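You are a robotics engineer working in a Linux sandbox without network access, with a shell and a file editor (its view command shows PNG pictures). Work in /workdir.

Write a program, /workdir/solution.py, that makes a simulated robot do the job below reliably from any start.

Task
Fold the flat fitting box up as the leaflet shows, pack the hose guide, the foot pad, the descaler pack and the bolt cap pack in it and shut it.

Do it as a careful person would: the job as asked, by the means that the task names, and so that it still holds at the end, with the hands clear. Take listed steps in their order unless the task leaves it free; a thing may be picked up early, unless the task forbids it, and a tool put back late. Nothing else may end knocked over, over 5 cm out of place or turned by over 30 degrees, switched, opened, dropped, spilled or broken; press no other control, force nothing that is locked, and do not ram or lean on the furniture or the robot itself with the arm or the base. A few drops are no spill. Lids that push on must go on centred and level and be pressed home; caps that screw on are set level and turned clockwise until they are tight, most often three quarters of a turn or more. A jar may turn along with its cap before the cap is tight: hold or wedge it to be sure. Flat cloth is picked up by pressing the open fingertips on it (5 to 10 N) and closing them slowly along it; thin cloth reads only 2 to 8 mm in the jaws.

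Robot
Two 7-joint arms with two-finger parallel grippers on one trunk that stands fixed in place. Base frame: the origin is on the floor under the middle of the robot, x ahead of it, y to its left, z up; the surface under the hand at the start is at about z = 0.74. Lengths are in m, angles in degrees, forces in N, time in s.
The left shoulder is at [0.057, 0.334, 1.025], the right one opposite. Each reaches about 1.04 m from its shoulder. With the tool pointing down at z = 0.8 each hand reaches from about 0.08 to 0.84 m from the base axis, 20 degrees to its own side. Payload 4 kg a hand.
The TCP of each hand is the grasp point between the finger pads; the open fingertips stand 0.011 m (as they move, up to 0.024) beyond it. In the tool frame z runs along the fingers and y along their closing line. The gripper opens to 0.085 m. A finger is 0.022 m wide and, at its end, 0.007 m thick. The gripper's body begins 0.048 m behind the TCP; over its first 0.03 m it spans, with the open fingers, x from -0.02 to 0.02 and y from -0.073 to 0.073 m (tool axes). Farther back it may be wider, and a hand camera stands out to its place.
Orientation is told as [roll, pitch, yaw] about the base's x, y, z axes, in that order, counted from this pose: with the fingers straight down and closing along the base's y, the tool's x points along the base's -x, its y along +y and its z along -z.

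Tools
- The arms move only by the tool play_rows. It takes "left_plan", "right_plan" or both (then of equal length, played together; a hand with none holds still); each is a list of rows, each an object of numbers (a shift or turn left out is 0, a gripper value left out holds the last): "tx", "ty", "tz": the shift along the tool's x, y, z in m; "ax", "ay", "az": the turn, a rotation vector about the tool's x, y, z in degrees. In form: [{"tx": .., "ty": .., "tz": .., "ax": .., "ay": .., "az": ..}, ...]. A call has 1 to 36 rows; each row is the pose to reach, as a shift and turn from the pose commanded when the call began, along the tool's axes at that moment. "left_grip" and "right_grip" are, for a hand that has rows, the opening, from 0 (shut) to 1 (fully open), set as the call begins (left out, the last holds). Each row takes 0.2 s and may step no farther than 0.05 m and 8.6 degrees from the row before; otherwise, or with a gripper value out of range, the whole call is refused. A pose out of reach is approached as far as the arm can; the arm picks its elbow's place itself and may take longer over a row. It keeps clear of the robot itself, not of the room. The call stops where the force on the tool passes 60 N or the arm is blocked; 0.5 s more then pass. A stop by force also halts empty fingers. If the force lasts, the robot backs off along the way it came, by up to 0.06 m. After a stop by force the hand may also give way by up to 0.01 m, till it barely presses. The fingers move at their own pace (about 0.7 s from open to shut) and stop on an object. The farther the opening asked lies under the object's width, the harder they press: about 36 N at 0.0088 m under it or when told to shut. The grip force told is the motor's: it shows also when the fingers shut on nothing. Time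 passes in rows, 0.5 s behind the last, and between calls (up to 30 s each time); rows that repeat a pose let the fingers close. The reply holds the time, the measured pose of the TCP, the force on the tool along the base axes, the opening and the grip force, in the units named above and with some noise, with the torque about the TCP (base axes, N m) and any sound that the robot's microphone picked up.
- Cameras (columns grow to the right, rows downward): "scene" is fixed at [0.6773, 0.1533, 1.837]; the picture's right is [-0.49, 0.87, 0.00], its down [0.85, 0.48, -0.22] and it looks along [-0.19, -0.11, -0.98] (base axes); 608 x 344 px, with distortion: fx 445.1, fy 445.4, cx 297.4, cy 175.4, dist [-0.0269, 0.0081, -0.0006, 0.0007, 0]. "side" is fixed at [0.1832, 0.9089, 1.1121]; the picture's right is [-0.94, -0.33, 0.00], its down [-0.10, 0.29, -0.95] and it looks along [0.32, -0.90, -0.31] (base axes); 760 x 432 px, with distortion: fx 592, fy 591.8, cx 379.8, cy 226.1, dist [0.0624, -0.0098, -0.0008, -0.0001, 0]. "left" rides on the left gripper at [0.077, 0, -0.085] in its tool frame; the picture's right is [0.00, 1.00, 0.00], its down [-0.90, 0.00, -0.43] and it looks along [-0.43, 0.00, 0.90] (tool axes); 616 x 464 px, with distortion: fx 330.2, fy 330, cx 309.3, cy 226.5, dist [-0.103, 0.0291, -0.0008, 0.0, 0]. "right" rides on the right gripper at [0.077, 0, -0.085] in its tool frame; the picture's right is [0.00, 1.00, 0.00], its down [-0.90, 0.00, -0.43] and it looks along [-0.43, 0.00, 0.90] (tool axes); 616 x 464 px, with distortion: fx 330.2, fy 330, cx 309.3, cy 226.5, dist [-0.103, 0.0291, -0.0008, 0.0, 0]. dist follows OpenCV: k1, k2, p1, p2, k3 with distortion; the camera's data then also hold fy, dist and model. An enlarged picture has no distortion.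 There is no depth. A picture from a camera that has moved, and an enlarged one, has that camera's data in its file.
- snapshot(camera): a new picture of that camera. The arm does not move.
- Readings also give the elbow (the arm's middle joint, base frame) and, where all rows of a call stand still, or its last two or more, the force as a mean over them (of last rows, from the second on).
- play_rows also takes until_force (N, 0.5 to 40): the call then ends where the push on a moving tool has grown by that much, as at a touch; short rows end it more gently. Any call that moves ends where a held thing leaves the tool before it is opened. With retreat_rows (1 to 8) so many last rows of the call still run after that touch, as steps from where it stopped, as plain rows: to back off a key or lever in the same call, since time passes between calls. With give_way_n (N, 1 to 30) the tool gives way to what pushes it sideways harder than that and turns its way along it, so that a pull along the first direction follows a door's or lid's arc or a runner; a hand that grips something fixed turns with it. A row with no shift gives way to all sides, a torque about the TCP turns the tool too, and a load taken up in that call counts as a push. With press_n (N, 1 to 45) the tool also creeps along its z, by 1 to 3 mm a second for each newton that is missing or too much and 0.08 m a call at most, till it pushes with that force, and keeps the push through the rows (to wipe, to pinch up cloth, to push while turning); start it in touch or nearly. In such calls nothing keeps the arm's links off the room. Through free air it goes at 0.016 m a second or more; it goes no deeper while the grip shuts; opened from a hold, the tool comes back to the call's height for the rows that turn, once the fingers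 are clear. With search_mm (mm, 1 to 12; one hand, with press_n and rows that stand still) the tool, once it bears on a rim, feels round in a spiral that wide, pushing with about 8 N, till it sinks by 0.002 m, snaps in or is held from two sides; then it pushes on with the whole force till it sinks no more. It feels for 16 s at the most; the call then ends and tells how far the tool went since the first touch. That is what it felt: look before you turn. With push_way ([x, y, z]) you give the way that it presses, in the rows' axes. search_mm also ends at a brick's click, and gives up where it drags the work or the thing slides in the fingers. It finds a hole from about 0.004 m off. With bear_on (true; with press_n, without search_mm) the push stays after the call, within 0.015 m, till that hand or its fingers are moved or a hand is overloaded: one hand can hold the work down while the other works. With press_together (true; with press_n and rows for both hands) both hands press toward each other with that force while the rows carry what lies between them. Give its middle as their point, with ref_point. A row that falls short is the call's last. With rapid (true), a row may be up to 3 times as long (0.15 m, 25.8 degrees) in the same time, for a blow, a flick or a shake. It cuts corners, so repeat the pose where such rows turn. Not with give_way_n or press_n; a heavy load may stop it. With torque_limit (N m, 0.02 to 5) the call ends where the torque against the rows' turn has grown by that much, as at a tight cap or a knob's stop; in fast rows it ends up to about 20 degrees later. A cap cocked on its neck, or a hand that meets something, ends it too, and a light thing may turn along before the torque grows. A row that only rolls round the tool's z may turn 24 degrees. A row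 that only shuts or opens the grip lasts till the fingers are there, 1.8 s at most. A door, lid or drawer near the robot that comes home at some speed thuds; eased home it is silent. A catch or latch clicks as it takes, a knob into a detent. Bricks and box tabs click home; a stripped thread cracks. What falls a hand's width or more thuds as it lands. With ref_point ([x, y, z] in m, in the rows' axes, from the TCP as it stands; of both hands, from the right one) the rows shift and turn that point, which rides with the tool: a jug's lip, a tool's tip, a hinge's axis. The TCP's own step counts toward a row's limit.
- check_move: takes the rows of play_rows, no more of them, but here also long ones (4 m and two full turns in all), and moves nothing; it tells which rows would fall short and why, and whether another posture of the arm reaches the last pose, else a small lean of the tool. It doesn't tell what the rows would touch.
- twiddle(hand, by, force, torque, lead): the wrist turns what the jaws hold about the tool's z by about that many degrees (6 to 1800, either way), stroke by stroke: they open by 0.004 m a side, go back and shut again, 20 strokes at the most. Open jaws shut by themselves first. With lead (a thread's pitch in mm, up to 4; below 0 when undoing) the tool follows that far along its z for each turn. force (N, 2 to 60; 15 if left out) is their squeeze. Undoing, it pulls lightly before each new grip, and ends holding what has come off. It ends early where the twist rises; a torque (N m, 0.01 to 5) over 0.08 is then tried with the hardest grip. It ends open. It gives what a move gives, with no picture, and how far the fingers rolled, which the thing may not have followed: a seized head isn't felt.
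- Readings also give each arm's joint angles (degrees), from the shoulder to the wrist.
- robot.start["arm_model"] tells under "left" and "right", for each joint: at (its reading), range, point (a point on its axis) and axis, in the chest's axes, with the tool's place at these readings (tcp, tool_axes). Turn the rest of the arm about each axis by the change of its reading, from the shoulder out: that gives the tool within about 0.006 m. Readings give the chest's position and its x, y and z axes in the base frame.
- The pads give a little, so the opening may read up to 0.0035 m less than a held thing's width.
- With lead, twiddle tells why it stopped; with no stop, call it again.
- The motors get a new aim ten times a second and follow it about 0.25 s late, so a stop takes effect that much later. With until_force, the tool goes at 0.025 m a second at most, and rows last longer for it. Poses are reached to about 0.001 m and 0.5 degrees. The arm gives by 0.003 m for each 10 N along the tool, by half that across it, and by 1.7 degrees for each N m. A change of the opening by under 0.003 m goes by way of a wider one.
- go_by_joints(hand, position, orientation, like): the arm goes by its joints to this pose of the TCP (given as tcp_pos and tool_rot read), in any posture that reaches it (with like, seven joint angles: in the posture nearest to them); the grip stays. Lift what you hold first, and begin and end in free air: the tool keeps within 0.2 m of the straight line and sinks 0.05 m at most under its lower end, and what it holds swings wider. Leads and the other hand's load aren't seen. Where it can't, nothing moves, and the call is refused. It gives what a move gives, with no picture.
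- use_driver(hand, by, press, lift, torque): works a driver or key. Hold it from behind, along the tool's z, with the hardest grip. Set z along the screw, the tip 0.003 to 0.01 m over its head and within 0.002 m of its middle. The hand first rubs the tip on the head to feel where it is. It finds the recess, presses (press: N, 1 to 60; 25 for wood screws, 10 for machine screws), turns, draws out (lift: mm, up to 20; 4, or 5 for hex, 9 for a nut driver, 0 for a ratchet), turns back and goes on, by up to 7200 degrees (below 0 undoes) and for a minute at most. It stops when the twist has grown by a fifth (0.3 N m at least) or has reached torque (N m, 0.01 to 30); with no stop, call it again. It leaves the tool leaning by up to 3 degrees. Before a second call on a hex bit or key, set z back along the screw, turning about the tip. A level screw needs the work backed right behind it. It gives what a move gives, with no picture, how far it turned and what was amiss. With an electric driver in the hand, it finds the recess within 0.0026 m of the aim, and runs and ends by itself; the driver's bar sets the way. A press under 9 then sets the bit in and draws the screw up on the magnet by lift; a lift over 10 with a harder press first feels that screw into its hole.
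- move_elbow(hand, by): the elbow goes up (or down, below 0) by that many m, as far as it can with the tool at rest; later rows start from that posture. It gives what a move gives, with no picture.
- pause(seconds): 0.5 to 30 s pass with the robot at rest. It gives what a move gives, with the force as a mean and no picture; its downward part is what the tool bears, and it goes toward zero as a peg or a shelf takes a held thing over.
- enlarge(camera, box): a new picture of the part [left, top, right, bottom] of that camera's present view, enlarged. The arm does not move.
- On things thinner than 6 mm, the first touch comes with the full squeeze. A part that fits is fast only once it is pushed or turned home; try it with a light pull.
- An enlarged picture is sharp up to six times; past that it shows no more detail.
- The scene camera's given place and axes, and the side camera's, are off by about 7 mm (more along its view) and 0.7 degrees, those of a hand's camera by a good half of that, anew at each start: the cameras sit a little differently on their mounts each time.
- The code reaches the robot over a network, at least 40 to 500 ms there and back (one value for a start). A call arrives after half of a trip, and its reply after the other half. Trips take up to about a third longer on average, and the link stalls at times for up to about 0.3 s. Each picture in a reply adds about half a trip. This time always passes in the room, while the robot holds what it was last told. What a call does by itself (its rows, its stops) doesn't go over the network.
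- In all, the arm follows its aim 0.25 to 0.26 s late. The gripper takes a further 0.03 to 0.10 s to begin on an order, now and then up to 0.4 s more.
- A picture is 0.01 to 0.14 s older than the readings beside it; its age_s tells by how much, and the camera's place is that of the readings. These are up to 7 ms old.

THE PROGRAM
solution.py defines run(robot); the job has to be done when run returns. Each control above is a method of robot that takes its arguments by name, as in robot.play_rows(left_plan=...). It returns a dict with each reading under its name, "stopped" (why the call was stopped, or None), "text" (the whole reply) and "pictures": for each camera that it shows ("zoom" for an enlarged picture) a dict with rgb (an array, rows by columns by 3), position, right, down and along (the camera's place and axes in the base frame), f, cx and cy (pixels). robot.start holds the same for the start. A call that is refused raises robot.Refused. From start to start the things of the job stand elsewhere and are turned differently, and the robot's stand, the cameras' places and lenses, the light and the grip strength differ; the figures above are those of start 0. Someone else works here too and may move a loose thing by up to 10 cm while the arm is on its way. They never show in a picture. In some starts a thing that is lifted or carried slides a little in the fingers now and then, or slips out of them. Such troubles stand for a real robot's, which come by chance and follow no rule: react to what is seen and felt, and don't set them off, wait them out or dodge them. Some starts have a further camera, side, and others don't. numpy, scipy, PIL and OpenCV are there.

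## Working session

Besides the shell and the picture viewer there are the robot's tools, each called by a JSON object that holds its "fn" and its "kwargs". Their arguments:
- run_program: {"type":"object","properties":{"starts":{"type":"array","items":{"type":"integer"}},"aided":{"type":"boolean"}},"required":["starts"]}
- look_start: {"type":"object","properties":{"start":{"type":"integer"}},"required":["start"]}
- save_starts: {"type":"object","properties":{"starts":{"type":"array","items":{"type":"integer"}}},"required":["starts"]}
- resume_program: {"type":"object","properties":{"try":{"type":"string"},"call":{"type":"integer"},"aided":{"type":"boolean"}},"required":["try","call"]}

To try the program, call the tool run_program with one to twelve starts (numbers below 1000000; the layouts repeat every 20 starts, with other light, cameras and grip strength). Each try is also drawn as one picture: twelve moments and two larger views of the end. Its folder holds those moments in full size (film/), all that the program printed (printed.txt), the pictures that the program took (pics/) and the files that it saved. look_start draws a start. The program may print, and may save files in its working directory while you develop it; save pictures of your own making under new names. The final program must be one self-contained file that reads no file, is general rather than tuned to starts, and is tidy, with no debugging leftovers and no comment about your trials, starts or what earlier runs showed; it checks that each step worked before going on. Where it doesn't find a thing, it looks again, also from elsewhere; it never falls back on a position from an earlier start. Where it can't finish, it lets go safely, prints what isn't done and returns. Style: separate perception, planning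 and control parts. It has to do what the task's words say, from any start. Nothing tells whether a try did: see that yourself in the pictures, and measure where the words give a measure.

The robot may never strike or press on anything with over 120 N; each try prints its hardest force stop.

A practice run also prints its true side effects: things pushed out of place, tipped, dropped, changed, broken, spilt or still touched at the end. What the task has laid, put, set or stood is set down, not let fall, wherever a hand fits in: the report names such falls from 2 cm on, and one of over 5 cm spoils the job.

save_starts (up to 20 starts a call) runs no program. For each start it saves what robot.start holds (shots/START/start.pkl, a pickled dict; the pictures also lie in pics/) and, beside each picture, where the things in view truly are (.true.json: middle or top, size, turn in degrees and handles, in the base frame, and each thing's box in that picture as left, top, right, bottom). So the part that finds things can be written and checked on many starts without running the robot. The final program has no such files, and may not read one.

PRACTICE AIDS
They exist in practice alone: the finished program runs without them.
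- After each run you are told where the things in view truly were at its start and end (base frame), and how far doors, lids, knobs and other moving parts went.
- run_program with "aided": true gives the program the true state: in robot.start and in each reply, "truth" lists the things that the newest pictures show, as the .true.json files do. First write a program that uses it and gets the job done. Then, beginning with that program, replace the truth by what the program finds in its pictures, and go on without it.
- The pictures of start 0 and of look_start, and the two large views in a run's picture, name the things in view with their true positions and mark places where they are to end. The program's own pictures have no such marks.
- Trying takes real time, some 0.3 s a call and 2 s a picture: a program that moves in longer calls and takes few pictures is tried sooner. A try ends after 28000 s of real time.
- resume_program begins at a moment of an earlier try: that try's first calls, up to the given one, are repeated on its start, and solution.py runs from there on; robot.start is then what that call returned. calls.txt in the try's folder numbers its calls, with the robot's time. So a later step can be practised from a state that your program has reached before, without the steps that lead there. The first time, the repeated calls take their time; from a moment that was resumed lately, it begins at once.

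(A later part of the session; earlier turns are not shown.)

```bash
cd /workdir; cat src/d_planning.py
```

```text
# ======================================================================== planning

OWN_SIDE = {LEFT: 1, RIGHT: -1}
ARM_FOLDED, ARM_STRETCHED = 255.0, 712.0    # from the shoulder to the wrist, with some reserve
TRAVEL = 125.0      # a height of the fingertips that clears all panels but the raised lid


class Reach:
    """Chooses among plans by what the arms can reach."""

    def __init__(self, shoulder, shortfall):
        self.shoulder, self.shortfall = shoulder, shortfall

    def choose(self, hand, options, aims_of):
        """The first option whose aims the arm gets along with ease, or else the one that comes nearest."""
        def strain(option):
            aims = aims_of(option)
            stretch = max(length(aim.wrist - self.shoulder[hand]) for aim in aims)
            return self.shortfall(hand, aims), max(ARM_STRETCHED, stretch)

        return min(options, key=strain)


def eased(aim, shoulder):
    """The aim, leaning away from the shoulder if the wrist would come too near it."""
    *away, up = aim.wrist - shoulder
    lack = max(0, np.sqrt(max(0, ARM_FOLDED ** 2 - up ** 2)) - length(away))
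    return Aim(aim.place, aim.yaw, aim.lean + vec(*away, 0) / length(away) * bearing(lack, WRIST_TO_TCP), aim.point)


def upright(angle):
    """The direction in the v-z plane at an angle from v."""
    return vec(0, cos(angle), sin(angle))


def touching(box, place, normal, yaw, lean):
    """The shut fingers' end laid against a surface."""
    aim = box.aim(place, yaw, lean, tip() - 3 * Z)
    across = np.abs(aim.axes.T @ box.axes @ normal)
    return aim.plus(box.axes @ normal * (3 + 8 * across[0] + 4 * across[1]))


class EdgeFold:
    """Aims for folding a panel that lies flat: an open finger lifts its edge, the shut fingers crease it."""

    def __init__(self, box, name, along, yaw):
        panel = PANELS[name]
        self.box, self.yaw, self.out, self.reach = box, yaw, panel.out, panel.reach
        self.hinge = panel.hinge + along * np.abs(np.cross(panel.out, Z))
        self.outer_finger = np.sign(turn(Z * yaw) @ Y @ panel.out)
        self.crease_point = tip_ball(0, -self.outer_finger)

    def open_at(self, beyond, height, lean=3):
        """The outer finger's pad so far beyond the flat panel's edge."""
        place = self.hinge + self.out * (self.reach + beyond) + Z * (height - CARD / 2)
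        return self.box.aim(place, self.yaw, self.out * lean, tip(OPEN, self.outer_finger))

    def making_room(self):
        """Nudges off a part that lies so close to the edge that the finger doesn't get down."""
        return [self.open_at(0, 8), self.open_at(16, 8), self.open_at(8, 4)]

    def lifting(self, start, top=62):
        """The arc of the caught edge, from the aim that presses on it."""
        return [start.plus(self.box.axes @ (Z * self.reach * sin(a)
                                            - self.out * (self.reach * (1 - cos(a)) + 1.5 * np.radians(a))))
                for a in np.linspace(0, top, 6)[1:]]

    def letting_go(self):
        return [self.open_at(-10, self.reach, 5), self.open_at(6, self.reach - 5, 5),
                self.open_at(8, self.reach + 25, 5)]

    def shut_at(self, angle, leans, lap=9):
        """The shut fingers behind the panel at this angle, leaning outward and sideways."""
        outward, sideways = leans
        if self.out[0] == FAR:      # the leaflet stands close behind the far edges
            outward = np.clip(0.75 * (angle - 27), -4, outward)
        along = self.out * cos(angle) + Z * sin(angle)
        behind = self.out * sin(angle) - Z * cos(angle)
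        if angle + outward < 90:
            place = (along * self.reach + behind * CARD / 2 + (self.out * cos(outward) - Z * sin(outward)) * 4
                     - (self.out * sin(outward) + Z * cos(outward)) * lap)
        else:
            place = along * (self.reach - lap) + behind * 5.5
        corner = 9 * sin(length(sideways)) * max(0, -cos(angle))
        return self.box.aim(self.hinge + place + Z * corner, self.yaw, self.out * outward + sideways,
                            self.crease_point)

    def hooking(self, angle, leans):
        """From above, down beside the sprung edge, then behind it."""
        first = self.shut_at(angle, leans)
        beside = first.plus(self.box.axes @ self.out * 9)
        return [beside.plus(Z * 55), beside, first]

    def angle_at(self, place, leans):
        """The angle of the panel if the crease point is at this place of the room."""
        offset = self.box.local(place) - self.hinge
        out, up = offset @ self.out, offset[2] - 9 * sin(length(leans[1]))
        return bearing(up, out) + np.degrees(np.arcsin(5.5 / np.hypot(out, up)))


def ear_sweep(box, su, sv, side_angle, yaw, lean):
    """A function that gives the shut fingers' aim behind an ear at any angle of it."""
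    def behind(angle, rise=0):
        height = 10 + 10 * max(0, sin(angle))
        hinge = vec(su * (89 + height / np.tan(np.radians(side_angle))), sv * 78, height + rise)
        along = Y * sv * cos(angle) - X * su * sin(angle)
        normal = X * su * cos(angle) + Y * sv * sin(angle)
        axes = turn(Z * yaw)
        half = 11 * abs(normal @ axes[:, 0]) + 6 * abs(normal @ axes[:, 1]) + 1.5
        return box.aim(hinge + along * 43 + normal * half, yaw, Y * sv * lean + X * su * 3 * cos(angle))
    return behind


class FrontRoll:
    """The left hand's aims for raising the front wall and rolling its inner wall over the ears."""
    YAW, OPENING, AT_U = 180, 36, 52

    def __init__(self, box):
        self.box = box
        self.front, self.bend = box.folds['front'], box.folds['ridge'] + box.folds['inner']

    def _ridge(self, front, kink=12):
        return vec(self.AT_U, 81.5, CARD / 2) + 53 * upright(front) + 6.9 * upright(front + kink)

    def _under_inner(self, front, more, lap):
        inner = EdgeFold(self.box, 'inner', self.AT_U, self.YAW)
        inner.hinge, inner.reach = self._ridge(front, np.clip(more / 2, 0, 12)), 53.1
        return inner.shut_at(front + self.bend + more, (25, 0 * X), lap)

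    def _under_front(self, front):
        return EdgeFold(self.box, 'front', self.AT_U, self.YAW).shut_at(front, (25, 0 * X), min(12, front / 2))

    def raising(self):
        """The shut fingers go under the sprung inner wall and take the front wall up by it.

        Where the inner wall is creased too far for that, they go under the front wall itself.
        """
        if self.bend > 55:
            way = [self._under_front(front) for front in np.linspace(max(10, self.front - 9), 90, 8)]
        else:
            stages = ((2, 2, 18), (5, 10, 22), (9, 20, 26), (16, 27, 30), (30, 27, 32), (45, 26, 34), (60, 26, 35))
            way = [self._under_inner(self.front, -7, 16)]
            way += [self._under_inner(min(75, self.front + up), more, lap) for up, more, lap in stages]
            way += [self._under_inner(front, 26, 35) for front in (76, 92)]
        beside = way[0].plus(self.box.axes @ Y * 14)
        return [beside.plus(self.box.axes @ vec(0, 20, 55)), beside] + way

    def rolling(self):
        """The inner finger bends the inner wall over; the outer one then stands the front wall up under it."""
        def on_inner(front, slope):
            return self.box.aim(self._ridge(front) + 32 * upright(slope) + 5.5 * upright(slope - 90), self.YAW, Y * 40,
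                                tip_ball(self.OPENING, 1))

        def behind_front(front, height, lean):
            place = vec(self.AT_U, 81.5, CARD / 2) + height * upright(front) + 5 * upright(front - 90)
            return self.box.aim(place, self.YAW, Y * lean, tip_ball(self.OPENING, -1))

        rest = self.front + self.bend
        slopes = np.linspace(rest - 20, max(150, rest + 5), 7)
        fronts = self.front + np.clip((slopes - rest) / 2, 0, 22)
        way = [on_inner(front, slope) for front, slope in zip(fronts, slopes)]
        way += [behind_front(front, 44, 40) for front in np.linspace(fronts[-1], 89, 3)]
        way += [behind_front(89, height, lean) for height, lean in ((40, 28), (38, 14), (37, 0))]
        return [way[0].plus(self.box.axes @ vec(0, 10, 50))] + way

    def pinching(self):
        """Pairs of an aim and a grip that close the fingers round the folded wall."""
        return [(self.box.aim((self.AT_U, v, z), self.YAW, point=tip(max(9, grip))), grip)
                for v, z, grip in ((70, 28, 30), (73, 22, 22), (77, 21, 12), (78, 24, 0))]


class LidRaising:
    """The right hand's aims for taking the lid up by its flap. The lid is kept taut, so that the back wall rises."""
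    OPENING = 26

    def __init__(self, box, u, most_lean):
        self.box, self.u, self.most_lean = box, u, most_lean
        self.back, self.lid, self.flap = (box.folds[name] for name in ('back', 'lid', 'flap'))

    def _on_flap(self, back, lid, flap, pull=0.0):
        corner = vec(self.u, -81.5, CARD / 2) + 53.1 * upright(180 - back) + (153 + pull) * upright(180 - back - lid)
        slope = max(90 - self.most_lean, 180 - back - lid - flap)
        return self.box.aim(corner + 19 * upright(slope), -180, Y * (90 - slope), tip(CARD))

    def reaching(self):
        grip = self._on_flap(self.back, self.lid, self.flap)
        return [grip.plus(-grip.axes[:, 2] * distance) for distance in (90, 45, 0)]

    def lifting(self):
        backs = np.linspace(self.back + self.lid, 80, 9)[1:]
        return [self._on_flap(back, 0, self.flap - back / 8, 1.0) for back in backs]

    def lowering(self):
        return [self._on_flap(back, 4, self.flap + 12) for back in (65, 55, 45, 35, 28)]

    def whole(self):
        return self.reaching() + self.lifting() + self.lowering()


class LidClosing:
    """The right hand's aims for bringing the lid over and tucking its flap in."""
    AT_U = -35

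    def __init__(self, box, flap):
        self.box, self.flap = box, flap

    def _on_lid(self, slope, past, bend, yaw, lean_v, lean_u):
        """The shut fingers on the outside of the lid, which points at `slope` from v.

        They lie `past` its front corner on the flap, which is bent by `bend`, or before it if below 0.
        """
        bend = bend or self.flap + 1
        back = min(90, 174 - slope)
        corner = vec(self.AT_U, -81.5, CARD / 2) + 53.1 * upright(180 - back) + 153 * upright(slope)
        normal = upright(slope + 90 - np.clip(past / 8 + 0.5, 0, 1) * bend)
        place = corner + past * upright(slope - bend * (past > 0)) + normal * CARD / 2
        return touching(self.box, place, normal, yaw, Y * lean_v - X * lean_u)

    def _path(self, stages):
        return [self._on_lid(*stage) for stage in stages]

    def behind(self, slope):
        start = self._on_lid(min(165, slope + 14), -15, None, -35, -40, 7)
        return [start.plus(self.box.axes @ vec(0, -60, 130)), start.plus(self.box.axes @ vec(0, -45, 35)), start]

    def standing_up(self):
        """Up to the vertical, then low on the lid to set the back wall against the ears."""
        return self._path([(145, -18, None, -35, -40, 7), (130, -18, None, -30, -40, 7), (115, -18, None, -20, -40, 5),
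                           (100, -18, None, -10, -40, 5), (92, -60, None, 0, -40, 8), (85, -100, None, 0, -38, 10),
                           (75, -98, None, 0, -32, 12)])

    def coming_over(self):
        return self._path([(62, -88, None, 0, -22, 18), (54, -60, None, 0, -12, 22), (47, -35, None, 0, -5, 25),
                           (42, -8, None, 0, 0, 30)])

    def tucking(self, lean_v):
        bend = self.flap
        return self._path([(42, 5, bend + 1, 0, min(0, lean_v), 30), (42, 15, bend + 3, 0, min(0, lean_v), 30),
                           (42, 28, bend + 5, 0, min(0, lean_v), 30), (39, 28, max(78, bend + 10), 0, lean_v - 4, 32)]
                          + [(slope, 28, bend, 0, lean_v, 35)
                             for slope, bend in ((33, 92), (27, 104), (21, 110), (17, 110), (13.5, 106))])

    def on_top(self, height):
        return self.box.aim((self.AT_U, 45, height), 0, -X * 35)


GRIP_HEIGHT = 3.5       # of the fingertips over a part's underside
CARRY_LOW, CARRY_HIGH = 42.0, 98.0      # even a part that hangs tilted then clears the walls
AMPLE = 4.0     # room beside the fingers

Grasp = namedtuple('Grasp', 'aim opening room')


def room_for_hand(aim, opening, obstacles):
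    """How far the hand stays from some points as it comes straight down to an aim."""
    x, y, z = carry(np.linalg.inv(aim.frame), obstacles).T
    blocks = [(0, -11, 11, opening / 2 + 7), (38, -18, 18, opening / 2 + 26), (55, -20, 20, opening / 4 + 52),
              (80, -38, 38, 73), (80, 0, 100, 24), (125, -48, 100, 48)]
    return min(np.max([low - x, x - high, np.abs(y) - half], axis=0)[aim.point[2] - z >= height].min(initial=99)
               for height, low, high, half in blocks)


def roomiest(hand, place, yaws, width, openings, box, obstacles):
    """The way to come down on a place: as wide open and with as little turn of the wrist as there is room for."""
    easiest = box.yaw + OWN_SIDE[hand] * 100
    yaws = box.yaw + np.arange(-180, 181, 15) if yaws is None else yaws
    yaws = sorted((yaw for yaw in yaws if abs(yaw - easiest) <= 115), key=lambda yaw: abs(yaw - easiest))
    aims = [Aim(place, yaw, point=tip(width)) for yaw in yaws]
    grasps = [Grasp(aim, opening, room_for_hand(aim, opening, obstacles)) for opening in openings for aim in aims]
    return max(grasps, key=lambda grasp: min(grasp.room, AMPLE))


def grasp_for(name, hand, spot, box, obstacles):
    """The grip on a part that lies at a spot."""
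    part = PARTS[name]
    place = spot.centre + turn(Z * spot.yaw) @ part.grip + Z * GRIP_HEIGHT
    yaws = None if part.across is None else spot.yaw + part.across - 90 + 180 * np.arange(-3, 3)
    openings = [min(OPEN, part.width + spare) for spare in (24, 14, 8)]
    return roomiest(hand, place, yaws, part.width, openings, box, obstacles)


def clearance(name, spot, points):
    """How far a part at a spot is from some points, as seen from above; below 0 if it covers any."""
    beyond = np.abs((points - spot.centre) @ turn(Z * spot.yaw))[:, :2] - PARTS[name].outline.max(axis=0)
    return beyond.max(axis=1).min()


def roomier_spot(name, hand, spot, box, obstacles):
    """The nearest spot that a part can be slid to in a straight line, and where there is room to grip it."""
    least, farthest = min(2, clearance(name, spot, obstacles) - 2), max(146, abs(box.local(spot.centre)[0]) + 1)
    options = [(-np.inf, spot)]
    for way in box.yaw + np.arange(0, 360, 30):
        for distance in range(15, 140, 10):
            moved = Spot(spot.centre + turn(Z * way) @ X * distance, spot.yaw)
            if clearance(name, moved, obstacles) < least or abs(box.local(moved.centre)[0]) > farthest:
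                break
            room = grasp_for(name, hand, moved, box, obstacles).room
            options.append((min(room, clearance(name, moved, obstacles), AMPLE) - distance / 50, moved))
    return max(options, key=lambda option: option[0])[1]


def setting_down(name, hand, spot, grip, box):
    """The aim that stands a part, gripped with the aim `grip`, in its place in the box."""
    part = PARTS[name]
    yaw = box.yaw + 90 * OWN_SIDE[hand]
    off_centre = turn(Z * (spot.yaw + yaw - grip.yaw)) @ part.grip
    return Aim(box.world((*part.slot, CARD + GRIP_HEIGHT)) + off_centre, yaw, point=grip.point)


def way_to_box(hand, start, goal, box):
    """From over a part's place to over its place in the box: low but for the wall, and round the raised lid."""
    def at(u, v, height, yaw):
        return box.aim((u, v, height), yaw, point=goal.point)

    (u, v, _), (goal_u, goal_v, _) = box.local(start.place), box.local(goal.place)
    end = at(goal_u, goal_v, CARRY_LOW, goal.yaw - box.yaw)
    if box.surrounds(start.place):
        return [end]
    if hand == LEFT and v > 135:
        way = [at(goal_u, 150, CARRY_LOW, 90), at(goal_u, 135, CARRY_HIGH, 90)]
    elif hand == LEFT or v > -90:
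        way = [at(u, v, CARRY_HIGH, start.yaw - box.yaw)]
    else:
        way = [at(-148, -90, CARRY_LOW, -15), at(-148, -40, CARRY_HIGH, -15)]
        if u > -100 or v < -330:
            way = [at(u, min(v, -385), CARRY_LOW, start.yaw - box.yaw), at(-120, -385, CARRY_LOW, -20),
                   at(-148, -330, CARRY_LOW, -15)] + way
    return way + [end.plus(Z * (CARRY_HIGH - CARRY_LOW)), end]


def way_over(start, goal, box):
    """From one aim to another, over the raised lid if it stands between them or near."""
    rim = box.local(box.rim())
    tall = rim[rim[:, 2] > 80]
    ends = box.local(np.array([start.place, goal.place]))
    if not len(tall) or ends[:, 1].min() > tall[:, 1].max() + 110 or ends[:, 1].max() < tall[:, 1].min() - 110:
        return [goal]
    return [aim.plus(Z * max(0, tall[:, 2].max() + 30 - end[2])) for aim, end in zip((start, goal), ends)] + [goal]
```

```bash
cd /workdir; for d in runs/06[0156]_start*; do if [ -f $d/log.txt ]; then echo "## $d"; sed -n '/^=== step 5 /,/^=== step 8 /p' $d/log.txt | grep -E "fold_ear.*ag|pinch_front|raise_front.*ag" | cut -c1-170 | head -10; fi; done 2>/dev/null | head -150
```

```text
## runs/060_start114
  LOOK 21 fold_ear:1393 [497.5 79.2 749.2] 3.2 ag 0.99 fs=86 ffe=88 | err [-1.5 0.2 0.2] 0.2 tilt 0 fs=86 ffe=85
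  LOOK 22 fold_ear:1393 [497.7 79. 749.2] 3.2 ag 0.99 ns=87 nfe=87 | err [-1.3 0. 0.2] 0.2 tilt 0 ns=88 nfe=86
  LOOK 24 raise_front:1409 [498.9 78.4 749.2] 3.2 ag 0.94 front=46 inner=38 | err [-0.1 0.4 0.2] 0.2 tilt 0 inner=32
## runs/060_start115
  LOOK 18 fold_ear:1393 [421.3 162.9 749.4] 3.5 ag 1.00 fs=87 ffe=85 | err [-0.7 -0.1 0.4] -0.5 tilt 0 fs=86 ffe=86
  LOOK 31 fold_ear:1393 [424.4 167. 749.4] 4.0 ag 0.99 ns=88 nfe=95 | err [-0.6 -1. 0.4] 0.0 tilt 0 ns=88 nfe=96
  LOOK 33 raise_front:1409 [425.2 166. 749.4] 4.0 ag 0.92 front=46 inner=37 | err [0.2 -1. 0.4] 0.0 tilt 0 ridge=4 inner=30
## runs/060_start116
  LOOK 18 fold_ear:1393 [430.9 72.5 749.4] 2.1 ag 0.98 fs=89 ffe=85 | err [-0.1 1.5 0.4] 0.1 tilt 0 fs=86 ffe=84
  LOOK 19 fold_ear:1393 [430.1 72.4 749.4] 2.3 ag 0.97 ns=93 nfe=84 | err [-0.9 1.4 0.4] 0.3 tilt 0 ns=88 nfe=84
  LOOK 21 raise_front:1409 [433.4 70.4 749.4] 1.9 ag 0.82 front=48 inner=35 | err [1.4 0.4 0.4] -0.1 tilt 0 front=48 inner=31 ns=87
## runs/060_start117
  LOOK 18 fold_ear:1393 [485.3 23.4 749.3] -0.4 ag 1.00 fs=87 ffe=84 | err [-0.7 0.4 0.3] -0.4 tilt 0 fs=86 ffe=85
  LOOK 19 fold_ear:1393 [485.4 23.5 749.3] -0.4 ag 1.00 ns=86 nfe=87 | err [-0.6 1.5 0.3] -0.4 tilt 0 ns=87 nfe=86
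  LOOK 21 raise_front:1409 [486.4 21.6 749.3] -0.6 ag 0.93 front=46 inner=37 | err [0.4 -0.4 0.3] -0.6 tilt 0 front=48 inner=33
## runs/060_start118
  LOOK 18 fold_ear:1393 [438. 62.2 749.5] 3.9 ag 1.00 fs=85 ffe=84 | err [0. 0.2 0.5] -0.1 tilt 0 fs=85 ffe=85
  LOOK 19 fold_ear:1393 [438.1 62.2 749.5] 4.0 ag 1.00 ns=87 nfe=88 | err [0.1 0.2 0.5] -0.0 tilt 0 ns=88 nfe=87
  LOOK 21 raise_front:1409 [438.9 60.8 749.5] 3.8 ag 0.90 front=47 inner=33 | err [0.9 -0.2 0.5] -0.2 tilt 0 inner=32
## runs/060_start130
  LOOK 18 fold_ear:1393 [456.1 212.7 750.5] -1.4 ag 0.96 fs=86 ffe=87 | err [1.1 1.7 1.5] -0.4 tilt 0 fs=85 ffe=87
  LOOK 19 fold_ear:1393 [456. 212.5 750.5] -1.3 ag 0.95 ns=88 nfe=86 | err [1. 1.5 1.5] -0.3 tilt 0 ns=88 nfe=85
  LOOK 21 raise_front:1409 [456.9 211.4 750.5] -1.4 ag 0.91 front=46 inner=34 | err [0.9 0.4 1.5] -0.4 tilt 0 inner=30
## runs/061_start122
  LOOK 21 fold_ear:1394 [592.5 109.2 750.5] -2.3 ag 0.99 fs=87 ffe=89 | err [-1.5 1.2 1.5] -0.3 tilt 0 fs=87 ffe=86
  LOOK 22 fold_ear:1394 [593.3 109.3 750.5] -2.5 ag 1.00 ns=86 nfe=86 | err [-0.7 1.3 1.5] -0.5 tilt 0 ns=88 nfe=84
  LOOK 24 raise_front:1410 [593.3 108. 750.5] -2.3 ag 0.97 front=48 inner=41 | err [-0.7 1. 1.5] -0.3 tilt 0 front=49 inner=34
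191 348s pinch_front:1434 | l [53.9 146.4 125.8] F[-0.2 0. 0.1] w36
192 353s pinch_front:1435 | l [53. 85.9 40.5] F[0.5 -0. 3.2] w37
193 355s pinch_front:1439 | l [52.9 68.3 30.2] F[0.6 -1.8 2.7] w30
194 356s pinch_front:1439 | l [53. 70.3 26.9] F[-1.3 -2.3 6.5] w24
195 358s pinch_front:1439 | l [53.1 73.2 25. ] F[-1.4 -3.5 6.1] w19
196 360s pinch_front:1439 | l [53.2 76.4 24.7] F[2.5 -3.1 -0.9] w13
## runs/061_start125
  LOOK 18 fold_ear:1394 [508.9 105.8 749.5] -4.7 ag 1.00 fs=86 ffe=88 | err [-1.1 0.8 0.5] 0.3 tilt 0 fs=85 ffe=85
  LOOK 19 fold_ear:1394 [509. 106. 749.5] -4.6 ag 1.00 ns=87 nfe=88 | err [-1. 1. 0.5] 0.4 tilt 0 ns=88 nfe=87
  LOOK 21 raise_front:1410 [509.6 104.7 749.5] -4.5 ag 0.89 front=49 inner=34 | err [-0.4 -0.3 0.5] 0.5 tilt 0 inner=32
171 296s pinch_front:1434 | l [52.1 147.9 122.8] F[-0.1 0.3 0. ] w36
172 301s pinch_front:1435 | l [51.4 86.2 39.8] F[-0.9 1. 3.1] w36
173 303s pinch_front:1439 | l [51.5 67.6 27.9] F[-0.4 -1. 4.6] w32
174 305s pinch_front:1439 | l [51.7 70.9 25. ] F[-1.5 -2. 7.9] w24
175 307s pinch_front:1439 | l [51.6 75.6 22.3] F[-0.4 -2.3 4.7] w15
176 309s pinch_front:1439 | l [52. 78.7 21.8] F[0.5 -1.4 -0.5] w9
## runs/061_start126
  LOOK 18 fold_ear:1394 [446.6 164.4 749.5] 4.2 ag 0.99 fs=86 ffe=88 | err [-1.4 2.4 0.5] 0.2 tilt 0 fs=87 ffe=84
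  LOOK 19 fold_ear:1394 [447.6 164.3 749.5] 4.1 ag 0.99 ns=89 nfe=87 | err [-0.4 2.3 0.5] 0.1 tilt 0 ns=89 nfe=87
  LOOK 21 raise_front:1410 [447.4 163.3 749.5] 4.4 ag 0.92 front=47 inner=35 | err [-1.6 1.3 0.5] 0.4 tilt 0 inner=30
172 268s pinch_front:1434 | l [53.4 151. 121.4] F[-0.2 -0. 0. ] w36
173 273s pinch_front:1435 | l [51.1 88.2 41.5] F[-1.1 2.6 9.8] w38
174 275s pinch_front:1439 | l [51. 67.8 36.9] F[-2.9 -0.8 20.4] w36
175 276s pinch_front:1439 | l [51.1 68.1 35.5] F[-5.8 -3.3 30.7] w35
176 278s pinch_front:1439 | l [51.1 68.6 34.2] F[-6. -9. 30.2] w34
177 280s pinch_front:1439 | l [50.8 77.2 24.9] F[-2.7 -7.8 18.2] w9
## runs/061_start128
  LOOK 18 fold_ear:1394 [487.3 -49.2 749.4] 4.9 ag 1.00 fs=86 ffe=86 | err [-0.7 -0.2 0.4] -0.1 tilt 0 fs=86 ffe=86
  LOOK 19 fold_ear:1394 [487.9 -49.3 749.4] 4.8 ag 0.99 ns=88 nfe=87 | err [-0.1 -0.3 0.4] -0.2 tilt 0 ns=88 nfe=86
  LOOK 21 raise_front:1410 [487.7 -50.1 749.4] 4.9 ag 0.93 front=45 inner=36 | err [-0.3 -0.1 0.4] -0.1 tilt 0 inner=33
171 280s pinch_front:1434 | l [51.1 152.4 120.7] F[0.4 -0.2 -0.1] w36
172 285s pinch_front:1435 | l [51.7 86.7 41.1] F[-0.5 3.7 7.4] w38
173 286s pinch_front:1439 | l [52.7 68.5 31.1] F[0. 3.5 9.5] w29
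174 288s pinch_front:1439 | l [52.2 69.5 37.3] F[0.6 -3.2 1.1] w30
175 289s pinch_front:1439 | l [52.4 72.3 34.1] F[-0.2 -2.7 5.8] w22
176 291s pinch_front:1439 | l [52.6 74.5 33.2] F[0.2 -6. 5.4] w17
177 293s pinch_front:1439 | l [52.6 76.8 33.3] F[0.6 -4.9 1.2] w12
## runs/061_start135
  LOOK 18 fold_ear:1394 [421. 163.6 749.6] 3.4 ag 0.98 fs=89 ffe=84 | err [1. 0.6 0.6] 0.4 tilt 0 fs=86 ffe=85
  LOOK 19 fold_ear:1394 [420.4 163.8 749.6] 3.6 ag 0.96 ns=90 nfe=88 | err [-0.6 0.8 0.6] 0.6 tilt 0 ns=89 nfe=87
  LOOK 21 raise_front:1410 [422.9 162.8 749.6] 3.2 ag 0.92 front=45 inner=37 | err [1.9 0.8 0.6] 0.2 tilt 0 inner=30
171 292s pinch_front:1434 | l [52.1 151. 119.5] F[0.1 0.4 -0.1] w36
172 296s pinch_front:1435 | l [52.6 87.7 43.6] F[1.1 2.7 7.2] w39
173 298s pinch_front:1439 | l [52.9 69. 35.6] F[-1.3 -0.4 12.8] w33
174 300s pinch_front:1439 | l [52.4 72.1 27. ] F[-3.6 -0.2 21.5] w23
175 301s pinch_front:1439 | l [50.7 72.8 37.2] F[2.2 -1.1 -0.9] w23
176 303s pinch_front:1439 | l [52.4 76.5 24.7] F[-2.4 -0.1 14.4] w13
177 305s pinch_front:1439 | l [52.5 78.4 23.4] F[1.3 2.5 3.1] w9
## runs/061_start139
  LOOK 18 fold_ear:1394 [462.9 124. 749.5] 0.9 ag 1.00 fs=87 ffe=85 | err [-0.1 1. 0.5] -0.1 tilt 0 fs=86 ffe=86
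  LOOK 19 fold_ear:1394 [463.2 123.7 749.5] 1.0 ag 1.00 ns=88 nfe=86 | err [0.2 0.7 0.5] 0.0 tilt 0 ns=88 nfe=85
  LOOK 21 raise_front:1410 [464.2 122.4 749.5] 0.9 ag 0.91 front=47 inner=36 | err [1.2 -0.6 0.5] -0.1 tilt 0 inner=31
171 274s pinch_front:1434 | l [52.5 150.5 121.6] F[-0.1 -0.5 -0. ] w36
172 278s pinch_front:1435 | l [52.6 88.7 42.6] F[-1.6 3.7 8.7] w39
173 280s pinch_front:1439 | l [52.9 69.4 36.6] F[-3.2 1.4 17.7] w34
174 281s pinch_front:1439 | l [52.9 70.4 33.9] F[-5.2 -2.3 23.5] w33
175 283s pinch_front:1439 | l [54. 76.9 26. ] F[-4.1 -2.5 19.8] w13
176 285s pinch_front:1439 | l [53.8 79. 24.6] F[2.6 1. 2.2] w9
## runs/066_start161
  LOOK 18 fold_ear:1449 [549.7 102. 749.2] 1.5 ag 1.00 fs=88 ffe=84 | err [-0.3 1. 0.2] -0.5 tilt 0 fs=86 ffe=85
  LOOK 19 fold_ear:1449 [550. 101.7 749.2] 1.5 ag 1.00 ns=87 nfe=84 | err [0. 0.7 0.2] -0.5 tilt 0 ns=88 nfe=84
  LOOK 21 raise_front:1465 [550.7 100.7 749.2] 1.5 ag 0.93 front=47 inner=36 | err [0.7 0.7 0.2] -0.5 tilt 0 inner=32
171 285s pinch_front:1489 | l [53.5 150.1 120.4] F[-0.2 -0.1 -0.1] w36
172 290s pinch_front:1490 | l [52.5 86.4 39.4] F[-0.1 0.4 3. ] w36
173 291s pinch_front:1494 | l [52.8 67.9 30. ] F[0.1 -0.7 3. ] w31
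174 293s pinch_front:1494 | l [52.6 71.2 27.1] F[-1.1 -1.4 9. ] w24
175 294s pinch_front:1494 | l [52.4 75.2 24.8] F[-0.8 -1.7 8.5] w15
176 296s pinch_front:1494 | l [52.5 78.4 23.6] F[2.3 -0. 0.2] w10
## runs/066_start163
  LOOK 18 fold_ear:1449 [523.1 106.4 749.5] 0.8 ag 0.99 fs=87 ffe=87 | err [0.1 0.4 0.5] -0.2 tilt 0 fs=86 ffe=87
  LOOK 19 fold_ear:1449 [523. 106.5 749.5] 0.8 ag 0.99 ns=89 nfe=86 | err [-0. 0.5 0.5] -0.2 tilt 0 ns=88 nfe=85
  LOOK 21 raise_front:1465 [523.7 105. 749.5] 0.8 ag 0.90 front=46 inner=38 | err [0.7 -0. 0.5] -0.2 tilt 0 inner=31
172 246s pinch_front:1489 | l [51.4 151.5 122.3] F[0.1 0.2 -0.2] w36
173 251s pinch_front:1490 | l [52.5 86.7 39.7] F[-0.7 1. 3.4] w37
174 252s pinch_front:1494 | l [53.1 68.4 30.8] F[0.1 1. 4. ] w34
175 254s pinch_front:1494 | l [52.7 69.1 30.7] F[1.6 -2.8 1.7] w30
176 255s pinch_front:1494 | l [52.2 71.8 28.5] F[-0.7 -2.6 6.4] w24
177 257s pinch_front:1494 | l [52.2 75.8 26.2] F[-1.2 -3.3 7.1] w16
178 259s pinch_front:1494 | l [52.3 79. 25.2] F[2. -1.6 0.8] w9
## runs/066_start164
  LOOK 18 fold_ear:1449 [449.6 5.9 749.3] -2.3 ag 1.00 fs=88 ffe=85 | err [0.6 -0.1 0.3] -0.3 tilt 0 fs=86 ffe=86
  LOOK 19 fold_ear:1449 [449.8 6. 749.3] -2.2 ag 1.00 ns=89 nfe=86 | err [0.8 0. 0.3] -0.2 tilt 0 ns=88 nfe=84
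  LOOK 21 raise_front:1465 [451.2 5.9 749.3] -2.3 ag 0.91 front=44 inner=37 | err [2.2 0.9 0.3] -0.3 tilt 0 inner=31
171 248s pinch_front:1489 | l [53. 154.9 120.8] F[0.2 0.3 0.3] w36
172 253s pinch_front:1490 | l [53.3 86.3 41.4] F[0.7 2.8 8.8] w41
173 254s pinch_front:1494 | l [53.6 67.1 32.8] F[-0.4 -0.3 10.9] w38
174 256s pinch_front:1494 | l [53.5 66.7 30.1] F[-2.1 -2.4 16.5] w38
175 257s pinch_front:1494 | l [53.6 67.5 28.9] F[0. -8.1 15. ] w37
176 260s pinch_front:1494 | l [53.4 69. 29.2] F[1.1 -8.5 9.7] w34
198 296s pinch_front:1489 | l [52. 111.4 131.5] F[-0.1 0.3 0. ] w36
## runs/066_start167
  LOOK 18 fold_ear:1449 [475.8 93.1 749.3] 3.6 ag 1.00 fs=86 ffe=85 | err [-1.2 0.1 0.3] -0.4 tilt 0 fs=85 ffe=85
  LOOK 19 fold_ear:1449 [475.7 93.2 749.3] 3.7 ag 1.00 ns=88 nfe=86 | err [-1.3 0.2 0.3] -0.3 tilt 0 ns=88 nfe=86
  LOOK 21 raise_front:1465 [476.8 91.9 749.3] 3.8 ag 0.89 front=49 inner=33 | err [-0.2 -0.1 0.3] -0.2 tilt 0 front=48 ridge=4 inner=30
171 278s pinch_front:1489 | l [52.1 149.7 125.6] F[-0.1 0. -0. ] w36
172 283s pinch_front:1490 | l [52.4 87.4 40.7] F[-0.8 2.5 7.5] w39
173 285s pinch_front:1494 | l [52.7 69. 33.9] F[-3.7 1.3 13.7] w33
174 286s pinch_front:1494 | l [54.5 70.8 26.4] F[-1.7 1.7 14.6] w25
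175 288s pinch_front:1494 | l [51.2 72.6 30.6] F[1.8 -4.4 0.3] w22
176 290s pinch_front:1494 | l [51.1 75.9 30.1] F[1.8 -6.7 1.8] w16
177 292s pinch_front:1494 | l [50.8 78.6 29.7] F[2.4 -5.5 -5.1] w10
## runs/066_start169
  LOOK 18 fold_ear:1449 [449.4 149.2 749.4] -1.1 ag 0.97 fs=90 ffe=86 | err [1.4 1.2 0.4] -0.1 tilt 0 fs=87 ffe=86
  LOOK 19 fold_ear:1449 [448.6 149.5 749.4] -0.8 ag 0.92 ns=89 nfe=84 | err [-0.4 1.5 0.4] 0.2 tilt 0 ns=87 nfe=82
  LOOK 21 raise_front:1465 [450.6 148.3 749.4] -1.1 ag 0.90 front=48 inner=34 | err [1.6 0.3 0.4] -0.1 tilt 0 front=48 inner=30
171 273s pinch_front:1489 | l [51.7 150.6 123.4] F[-0. 0.1 -0.1] w36
172 278s pinch_front:1490 | l [52.2 88.6 43.2] F[-1.1 2.1 9.4] w39
173 280s pinch_front:1494 | l [52.6 68.6 38.6] F[-4.4 -1.1 20.3] w35
174 282s pinch_front:1494 | l [52.8 68.9 37.3] F[-7.9 -4.2 29.9] w34
175 283s pinch_front:1494 | l [52.7 69.5 37.2] F[-8.1 -8. 31. ] w33
176 285s pinch_front:1494 | l [53.4 77.4 27.6] F[-5. -7.1 20.9] w11
## runs/066_start171
  LOOK 18 fold_ear:1449 [435.9 209.1 749.3] -1.6 ag 0.96 fs=87 ffe=84 | err [0.9 0.1 0.3] 0.4 tilt 0 fs=86 ffe=86
  LOOK 19 fold_ear:1449 [435.6 209. 749.3] -1.5 ag 0.94 ns=89 nfe=84 | err [0.6 0. 0.3] 0.5 tilt 0 ns=89 nfe=84
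  LOOK 21 raise_front:1465 [436.6 208.1 749.3] -1.7 ag 0.90 front=46 inner=35 | err [1.6 0.1 0.3] 0.3 tilt 0 inner=31
172 256s pinch_front:1489 | l [52.8 151.4 121. ] F[0.1 -0.1 -0.2] w36
173 261s pinch_front:1490 | l [52.1 87.9 41.7] F[-0.3 2.6 8.2] w40
174 263s pinch_front:1494 | l [52.2 68.3 35.1] F[-2.4 -1.7 15.5] w38
175 264s pinch_front:1494 | l [52.2 68.6 33. ] F[-5.3 -5.5 24.9] w38
176 265s pinch_front:1494 | l [52.2 68.8 31.9] F[-5. -10.5 24.1] w37
177 267s pinch_front:1494 | l [52.3 69.3 31.8] F[-2.2 -11.4 17.6] w35
199 303s pinch_front:1489 | l [51.6 111.7 130.2] F[-0.4 -0. -0.1] w36
```

```bash
cd /workdir; cat src/z_dev.py; cat src/e_control.py; ls dev; ls runs/066_start171 runs/066_start171/film
```

```text
import pickle, sys, time, os, traceback
np.set_printoptions(suppress=True, linewidth=200)
def log(*a):
    with open('log.txt', 'a') as f: f.write(' '.join(str(x) for x in a) + '\n')
def print(*a): log('PRINT', *a); sys.stdout.write(' '.join(str(x) for x in a) + '\n')
TRUE_NAMES = {'front wall': 'front', 'wall top': 'ridge', 'inner wall': 'inner', 'back wall': 'back', 'lid': 'lid', 'lid flap': 'flap'}
for _a, _b in (('right', 'near'), ('left', 'far')):
    TRUE_NAMES.update({f'{_a} side': f'{_b} side', f'{_a} lid wing': f'{_b} wing', f'{_a} front ear': f'{_b} front ear', f'{_a} back ear': f'{_b} back ear'})
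SHORT = lambda n: ''.join(w[0] for w in n.split()) if ' ' in n else n
class Spy:
    def __init__(s, robot): s.r, s.calls, s.truth, s.fresh, s.t, s.nv, s.nl = robot, 0, {}, set(), 0, 0, 0
    def __getattr__(s, k):
        f = getattr(s.r, k)
        if k in ('start', 'Refused'): return f
        def call(**a):
            s.calls += 1
            try: r = f(**a)
            except s.r.Refused as e: log(s.calls, 'REFUSED', k, e); raise
            if 't' in r: s.t = r['t']
            if k not in ('snapshot', 'enlarge'): s.fresh = set()
            else:
                for t in r.get('truth') or []:
                    n = t['name'].replace('flat fitting box ', ''); o = s.truth.get(n)
                    if o and n in (*PARTS, 'flat fitting box', 'leaflet') and length(np.subtract(o['centre'], t['centre'])) > (.0015 if n == 'leaflet' else .015): log('     MOVED', n, o['centre'], t['centre'], o['yaw'], t['yaw'])
                    s.truth[n] = t; s.fresh.add(n)
            for l in r['text'].split('\n'):
                if 'out of reach' in l or 'left_tcp_pos' in r and not re.match(r'(left|right)[_ ]|t:|chest|stops so far|.*changed by as much', l): log('     >>', l[:170])
            if k == 'check_move' and 'short' in r['text']: log('     CHECK', r['text'][:150])
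            return r
        return call
def caller(*skip):
    f = sys._getframe(2)
    while f.f_code.co_name in skip: f = f.f_back
    return f'{f.f_code.co_name}:{f.f_lineno}'
_play0 = Rig._play
def _play(s, rows, grip, way, options):
    out = _play0(s, rows, grip, way, options)
    box = JOB.box or Box((0, 0, 0), 0); o = f"{s.robot.calls} {s.robot.t:.0f}s {caller('move', 'go', 'press', 'travel', 'relax')}"
    for h in rows:
        d, a = gap(rows[h][-1].frame, s.tool[h]); lim = np.abs(s.joints[h]) > (172, 123, 172, 142, 172, 114, 172)
        o += f' | {h[0]} {np.round(box.local(s.where(h)), 1)} F{np.round(s.force[h] @ box.axes, 1)} w{s.opening[h]:.0f}'
        if length(s.force[h]) < 2.5 and (d > 6 or a > 2.5) and not options: o += f' SHORT {d:.0f} {a:.0f}'
        if lim.any() or s.joints[h][3] < 12 or s.joints[h][5] < 5: o += f' LIMIT {s.joints[h]}'
        e = box.local(s.elbow[h])
        if JOB.box and (e[1] < -640 and e[0] > -220 or s.elbow[h][2] < 1150): o += f' ELBOW {np.round(e)}'
    log(re.sub(r'\[ ', '[', re.sub(' +', ' ', o)))
    return out
Rig._play = _play
_view0 = View.__init__
def _view(s, camera, picture, place, limbs):
    _view0(s, camera, picture, place, limbs)
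    s.raw = dict({k: v for k, v in picture.items() if k != 'rgb'}, png=cv2.imencode('.png', picture['rgb'])[1])
View.__init__ = _view
def dump(tag, views, **more):
    os.makedirs('looks', exist_ok=True); n = SPY.nl; SPY.nl += 1
    V = [dict(pic=v.raw, place=v.given[:3, 3], limbs=v.limbs, error=v.camera.error, tint=v.camera.tint) for v in views]
    pickle.dump(dict(tag=tag, views=V, truth=dict(SPY.truth), **more), open(f'looks/{n:03d}.pkl', 'wb')); return n
def box_log(tag, eyes, before, box, views, loose):
    n = dump(tag, views, before=(before.centre, before.yaw, before.folds), box=(box.centre, box.yaw, box.folds), loose=list(loose))
    o = f'  LOOK {n} {tag} {np.round(box.centre, 1)} {box.yaw:.1f} ag {eyes.finder.agreement(box, views):.2f} ' + ' '.join(f'{SHORT(k)}={box.folds[k]:.0f}' for k in loose)
    b = SPY.truth.get('flat fitting box')
    if b:
        o += f" | err {np.round(box.centre - (b['centre'][0] * 1000, b['centre'][1] * 1000, 749), 1)} {wrapped(box.yaw - b['yaw'] + 180):.1f} tilt {b['tilt']} "
        o += ' '.join(f"{SHORT(m)}={SPY.truth[t]['now']:.0f}" for t, m in TRUE_NAMES.items() if t in SPY.fresh and (m in loose or abs(SPY.truth[t]['now'] - box.folds[m]) > 4))
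    log(re.sub(r'\[ ', '[', re.sub(r'(?<=\S) +', ' ', o)))
_track0, _cal0, _top0, _find0 = Eyes.track, Eyes.calibrate, TopView.__init__, TopView.find
def _track(s, box, views, loose):
    try: found = _track0(s, box, views, loose)
    except Trouble: box_log('LOST ' + caller('look'), s, box, box, views, loose); raise
    box_log(caller('look'), s, box, found, views, loose); return found
def _cal(s, box, views, height_doubt):
    try: found = _cal0(s, box, views, height_doubt)
    except Trouble: box_log('LOST calibrate', s, box, box, views, ()); raise
    box_log('calibrate', s, box, found, views, ()); return found
def _top(s, views, middle, reach, cell, *more): _top0(s, views, middle, reach, cell, *more); s.args = (views, middle, reach, cell)
def _find(s, part, *more):
    spot = _find0(s, part, *more); name = [n for n in PARTS if PARTS[n] is part][0]
    n = dump('part ' + name, s.args[0], args=s.args[1:], box=(JOB.box.centre, JOB.box.yaw, JOB.box.folds), spot=spot and tuple(spot))
    o = f'  PART {n} {name} ' + (f'{np.round(JOB.box.local(spot.centre))} {spot.yaw}' if spot else 'NONE')
    t = SPY.truth.get(name)
    if t: o += f" | true {np.round(JOB.box.local(vec(*t['centre'][:2], t['foot_top_z'][0]) * 1000))} {t['yaw']} tilt {t['tilt']}"
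    log(re.sub(r'\[ ', '[', re.sub(r'(?<=\S) +', ' ', o))); return spot
Eyes.track, Eyes.calibrate, TopView.__init__, TopView.find = _track, _cal, _top, _find
_patch0 = TopView.patch
def _patch(s, part, box, others):
    place = _patch0(s, part, box, others); name = [n for n in PARTS if PARTS[n] is part][0]
    n = dump('stray ' + name, s.args[0], args=s.args[1:], box=(box.centre, box.yaw, box.folds), others=others)
    log(f'  STRAY {n} {name}', None if place is None else np.round(box.local(place))); return place
TopView.patch = _patch
class Out(pickle.Pickler):
    def persistent_id(s, o):
        if o is SPY: return 'SPY'
        if isinstance(o, Hold): return [n for n, v in globals().items() if v is o][0]
        if isinstance(o, type) and globals().get(o.__name__) is o: return o.__name__
class In(pickle.Unpickler):
    def persistent_load(s, n): return globals()[n]
Rig.reaches = Rig.shortfall
RESUME = os.path.exists('/workdir/resume.txt') and open('/workdir/resume.txt').read().split()
def run(robot):
    global JOB, SPY
    SPY = Spy(robot); first = 0; resumed = RESUME and robot.start.get('t', 1) > 0
    if resumed:
        JOB, SPY.calls, SPY.t = In(open(f'/workdir/runs/{RESUME[0]}/state_{RESUME[1]}.pkl', 'rb')).load(); first = int(RESUME[1])
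    else: JOB = Job(SPY)
    JOB.reach = Reach(JOB.rig.shoulder, JOB.rig.shortfall)
    if os.path.exists('/workdir/hack.py'): exec(open('/workdir/hack.py').read(), globals())
    for k, step in list(enumerate(JOB.steps()))[first:]:
        if k:
            with open(f'state_{k}.pkl', 'wb') as f: Out(f).dump((JOB, SPY.calls, SPY.t))
        log(f'=== step {k} {step[0]} after call {SPY.calls}')
        try:
            if not JOB.attempt(*step): print('NOT DONE', step[0]); break
        except Exception: log(traceback.format_exc()); raise
        if resumed and len(RESUME) > 2 and k >= int(RESUME[2]): break
    else: print('DONE')

# ======================================================================== control

GIVE = 0.62     # mm that an arm gives for each newton at the fingertips
OUT_OF_REACH = 'out of reach'


class Rig:
    """Moves the arms along lists of aims and keeps track of their readings."""

    def __init__(self, robot):
        self.robot = robot
        self.tool, self.force, self.opening, self.joints, self.elbow = {}, {}, {}, {}, {}
        self.heard = ''
        self.read(robot.start)
        self.aim = {hand: Aim.of(self.tool[hand], 0, tip()) for hand in HANDS}
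        self._goal, self._left_over = {}, {}
        chest = frame(np.array(robot.start['chest axes']).T, 1000 * np.array(robot.start['chest position']))
        self.shoulder = {hand: carry(chest, 1000 * np.array(robot.start['arm_model'][hand]['point'][1]))
                         for hand in HANDS}

    def read(self, reply, use_mean=True):
        for hand in HANDS:
            rotation = Rotation.from_euler('xyz', reply[f'{hand}_tool_rot'], degrees=True).as_matrix()
            self.tool[hand] = frame(rotation @ TOOL_DOWN, 1000 * np.array(reply[f'{hand}_tcp_pos']))
            mean = reply.get(f'{hand}_mean force') if use_mean else None
            self.force[hand] = np.array(reply[f'{hand}_wrist_force'] if mean is None else mean)
            self.opening[hand] = 1000 * reply[f'{hand}_gripper_width']
            self.joints[hand] = np.array(reply[f'{hand}_joint angles'])
            self.elbow[hand] = 1000 * np.array(reply[f'{hand}_elbow'])
        self.heard += ' '.join(re.findall(r'heard:.*', reply['text']))
        return reply

    def where(self, hand, point=None):
        """The measured place of a point of the tool; by default, of the one last aimed with."""
        return carry(self.tool[hand], self.aim[hand].point if point is None else point)

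    def here(self, hand):
        return Aim.of(self.tool[hand], self.aim[hand].yaw, self.aim[hand].point)

    def _unloaded(self, hand):
        """Where the tool would be without the load on it, which is where it is told to be."""
        load = self.force[hand]
        return self.here(hand).plus(-GIVE * load * (length(load) > 2))

    def pause(self, seconds):
        self.read(self.robot.pause(seconds=seconds))

    def take_posture(self, hand, aim, joints):
        orientation = Rotation.from_matrix(aim.axes @ TOOL_DOWN).as_euler('xyz', degrees=True)
        try:
            self.read(self.robot.go_by_joints(hand=hand, position=list(aim.frame[:3, 3] / 1000),
                                              orientation=list(orientation), like=list(joints)))
        except self.robot.Refused:
            return False
        self.aim[hand] = Aim.of(self.tool[hand], aim.yaw, tip())
        return True

    def move(self, paths, step=45, grip=None, rest=0, way=None, **options):
        """Takes each hand along its aims. Tells why it stopped early, or None."""
        rows = self._rows(paths, step, rest)
        grip = grip or {}
        self._goal = {hand: aims[-1] for hand, aims in rows.items()}
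        while any(rows.values()):
            done, stopped = self._play({h: r[:36] for h, r in rows.items()}, grip, way, options)
            rows, grip = {hand: aims[done:] for hand, aims in rows.items()}, {}
            if stopped:
                self._left_over = {hand: aims or self._goal[hand] for hand, aims in rows.items()}
                return stopped
        if rest and not options:
            for hand in paths:
                self._true_up(hand)
        return None

    def go(self, paths, laden=False, slack=20, **options):
        """Like move, where nothing should stop the hands. Only a laden hand has anything to lose.

        Rows that are out of reach are skipped, but the hands must end within `slack` of their last aims.
        """
        stopped = self.move(paths, **options)
        options.pop('grip', None)
        for _ in range(4):
            if stopped and (OUT_OF_REACH in stopped and self._miss() > 20 or 'left the tool' in stopped and not laden):
                stopped = self.move(self._left_over, **options)
        if stopped and not (OUT_OF_REACH in stopped and self._miss() <= slack):
            raise Trouble(f'a move was stopped: {stopped}')

    def shortfall(self, hand, aims):
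        """By how much the arm would fall short on its way along these aims."""
        plan = self._plan(hand, [eased(aim, self.shoulder[hand]) for aim in aims])
        try:
            text = self.robot.check_move(**{f'{hand}_plan': plan})['text']
        except self.robot.Refused:
            return np.inf
        return 1000 * sum(map(float, re.findall(r'short by ([\d.]+) m', text))) + ('fall short' in text)

    def press(self, hand, way, force, rows=8, shift=0, **options):
        """Pushes along a direction of the room until the hand bears with that force."""
        self.move({hand: [self.aim[hand].plus(shift)] * rows}, way=way, press_n=force, **options)

    def relax(self, hand, rise=0):
        """Ends a push: takes the load off the hand where it is, and lifts it."""
        aim = self.aim[hand]
        self.aim[hand] = aim.plus(Z * (self._unloaded(hand).place - aim.place)[2])
        self.go({hand: self.here(hand).plus(Z * rise)}, step=20, rest=2)

    def _miss(self):
        return max(length(self.where(hand, goal.point) - goal.place) for hand, goal in self._goal.items())

    def _true_up(self, hand):
        """At rest in free air the readings tell where the arm is told to be."""
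        distance, angle = gap(self.aim[hand].frame, self.tool[hand])
        if length(self.force[hand]) < 1.5 and angle > 1.0:
            self.aim[hand] = self.here(hand)
        elif length(self.force[hand]) < 1.5 and distance > 1.5:
            self.aim[hand] = self.aim[hand].plus(self.where(hand) - self.aim[hand].place)

    def _rows(self, paths, step, rest):
        """The paths cut into equally many rows for each hand, each short enough to be played."""
        paths = {hand: path if isinstance(path, list) else [path] for hand, path in paths.items()}
        legs = max(map(len, paths.values()))
        paths = {hand: [self.aim[hand]] + path + path[-1:] * (legs - len(path)) for hand, path in paths.items()}
        rows = {hand: path[:1] for hand, path in paths.items()}
        for leg in range(legs):
            count = 1 + int(max(abs(path[leg].yaw - path[leg + 1].yaw) for path in paths.values()) / 90)
            for _ in range(20):
                cut = {hand: [eased(path[leg].toward(path[leg + 1], (k + 1) / count), self.shoulder[hand])
                              for k in range(count)] for hand, path in paths.items()}
                excess = max(max(np.divide(gap(a.frame, b.frame), (step, 8.3)))
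                             for hand, aims in cut.items() for a, b in zip(rows[hand][-1:] + aims, aims))
                if excess <= 1.001:
                    break
                count = min(200, max(count + 1, int(count * excess)))
            for hand in rows:
                rows[hand] += cut[hand]
        return {hand: aims[1:] + aims[-1:] * rest for hand, aims in rows.items()}

    def _plan(self, hand, aims):
        """Aims as rows: shifts and turns from the pose that the arm is told to hold."""
        steps = [np.linalg.inv(self.aim[hand].frame) @ aim.frame for aim in aims]
        rows = [np.r_[step[:3, 3] / 1000, Rotation.from_matrix(step[:3, :3]).as_rotvec(degrees=True)] for step in steps]
        return [dict(zip(('tx', 'ty', 'tz', 'ax', 'ay', 'az'), row.tolist())) for row in rows]

    def _play(self, rows, grip, way, options):
        """One call. Tells how many rows it has dealt with, and why it stopped early."""
        call = dict(options)
        for hand, aims in rows.items():
            call[f'{hand}_plan'] = self._plan(hand, aims)
            if hand in grip:
                call[f'{hand}_grip'] = float(np.clip(grip[hand] / OPEN, 0, 1))
            if way is not None:
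                call['push_way'] = (way @ self.aim[hand].axes).tolist()
        reply = self.read(self.robot.play_rows(**call), use_mean=way is None)
        stopped = reply['stopped'] or ' '.join(re.findall(OUT_OF_REACH + '.*', reply['text'])) or None
        named = re.search(r'row (\d+)', stopped or '')
        last = min(len(aims), int(named.group(1))) if named else len(aims)
        for hand, aims in rows.items():
            before, self.aim[hand] = ([self.aim[hand]] + aims)[last - 1:last + 1]
            self._follow_up(hand, before, stopped, way)
        return last - bool(reply['stopped']), stopped

    def _follow_up(self, hand, before, stopped, way):
        """Works out the pose that the arm is now told to hold, since the next rows count from it."""
        aim, unloaded = self.aim[hand], self._unloaded(hand)
        if stopped and "on the row's line" in stopped:
            line = aim.frame[:3, 3] - before.frame[:3, 3]
            gone = unloaded.frame[:3, 3] - before.frame[:3, 3]
            self.aim[hand] = before.toward(aim, gone @ line / (line @ line) if line @ line > 1e-3 else 1)
        elif way is not None and not stopped:
            self.aim[hand] = aim.plus(way * ((unloaded.frame - aim.frame)[:3, 3] @ way))
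        elif stopped or gap(aim.frame, unloaded.frame)[0] > 12:
            self.aim[hand] = unloaded
colstat.py
e1.py
e2.py
e3.py
e3_ridge.py
e4.py
e5.py
e6.py
e7.py
fk.py
hack_drops.py
lib.py
m.png
o2.py
off.py
ops.py
solution_065.py
src_041
src_045
src_050
src_055
src_061
t1.py
t10.py
t11.py
t12.py
t2.py
t20.py
t21.py
t22.py
t3.py
t4.py
t5.py
t6.py
t7.py
t8.py
t9.py
v.png
runs/066_start171:
calls.txt
film
film.png
log.txt
looks
pics
printed.txt
solution.py
state_1.pkl
state_10.pkl
state_11.pkl
state_12.pkl
state_13.pkl
state_14.pkl
state_15.pkl
state_16.pkl
state_2.pkl
state_3.pkl
state_4.pkl
state_5.pkl
state_6.pkl
state_7.pkl
state_8.pkl
state_9.pkl

runs/066_start171/film:
00_0s.png
01_27s.png
02_65s.png
03_97s.png
04_123s.png
05_154s.png
06_228s.png
07_285s.png
08_356s.png
09_443s.png
10_583s.png
11_664s.png
```

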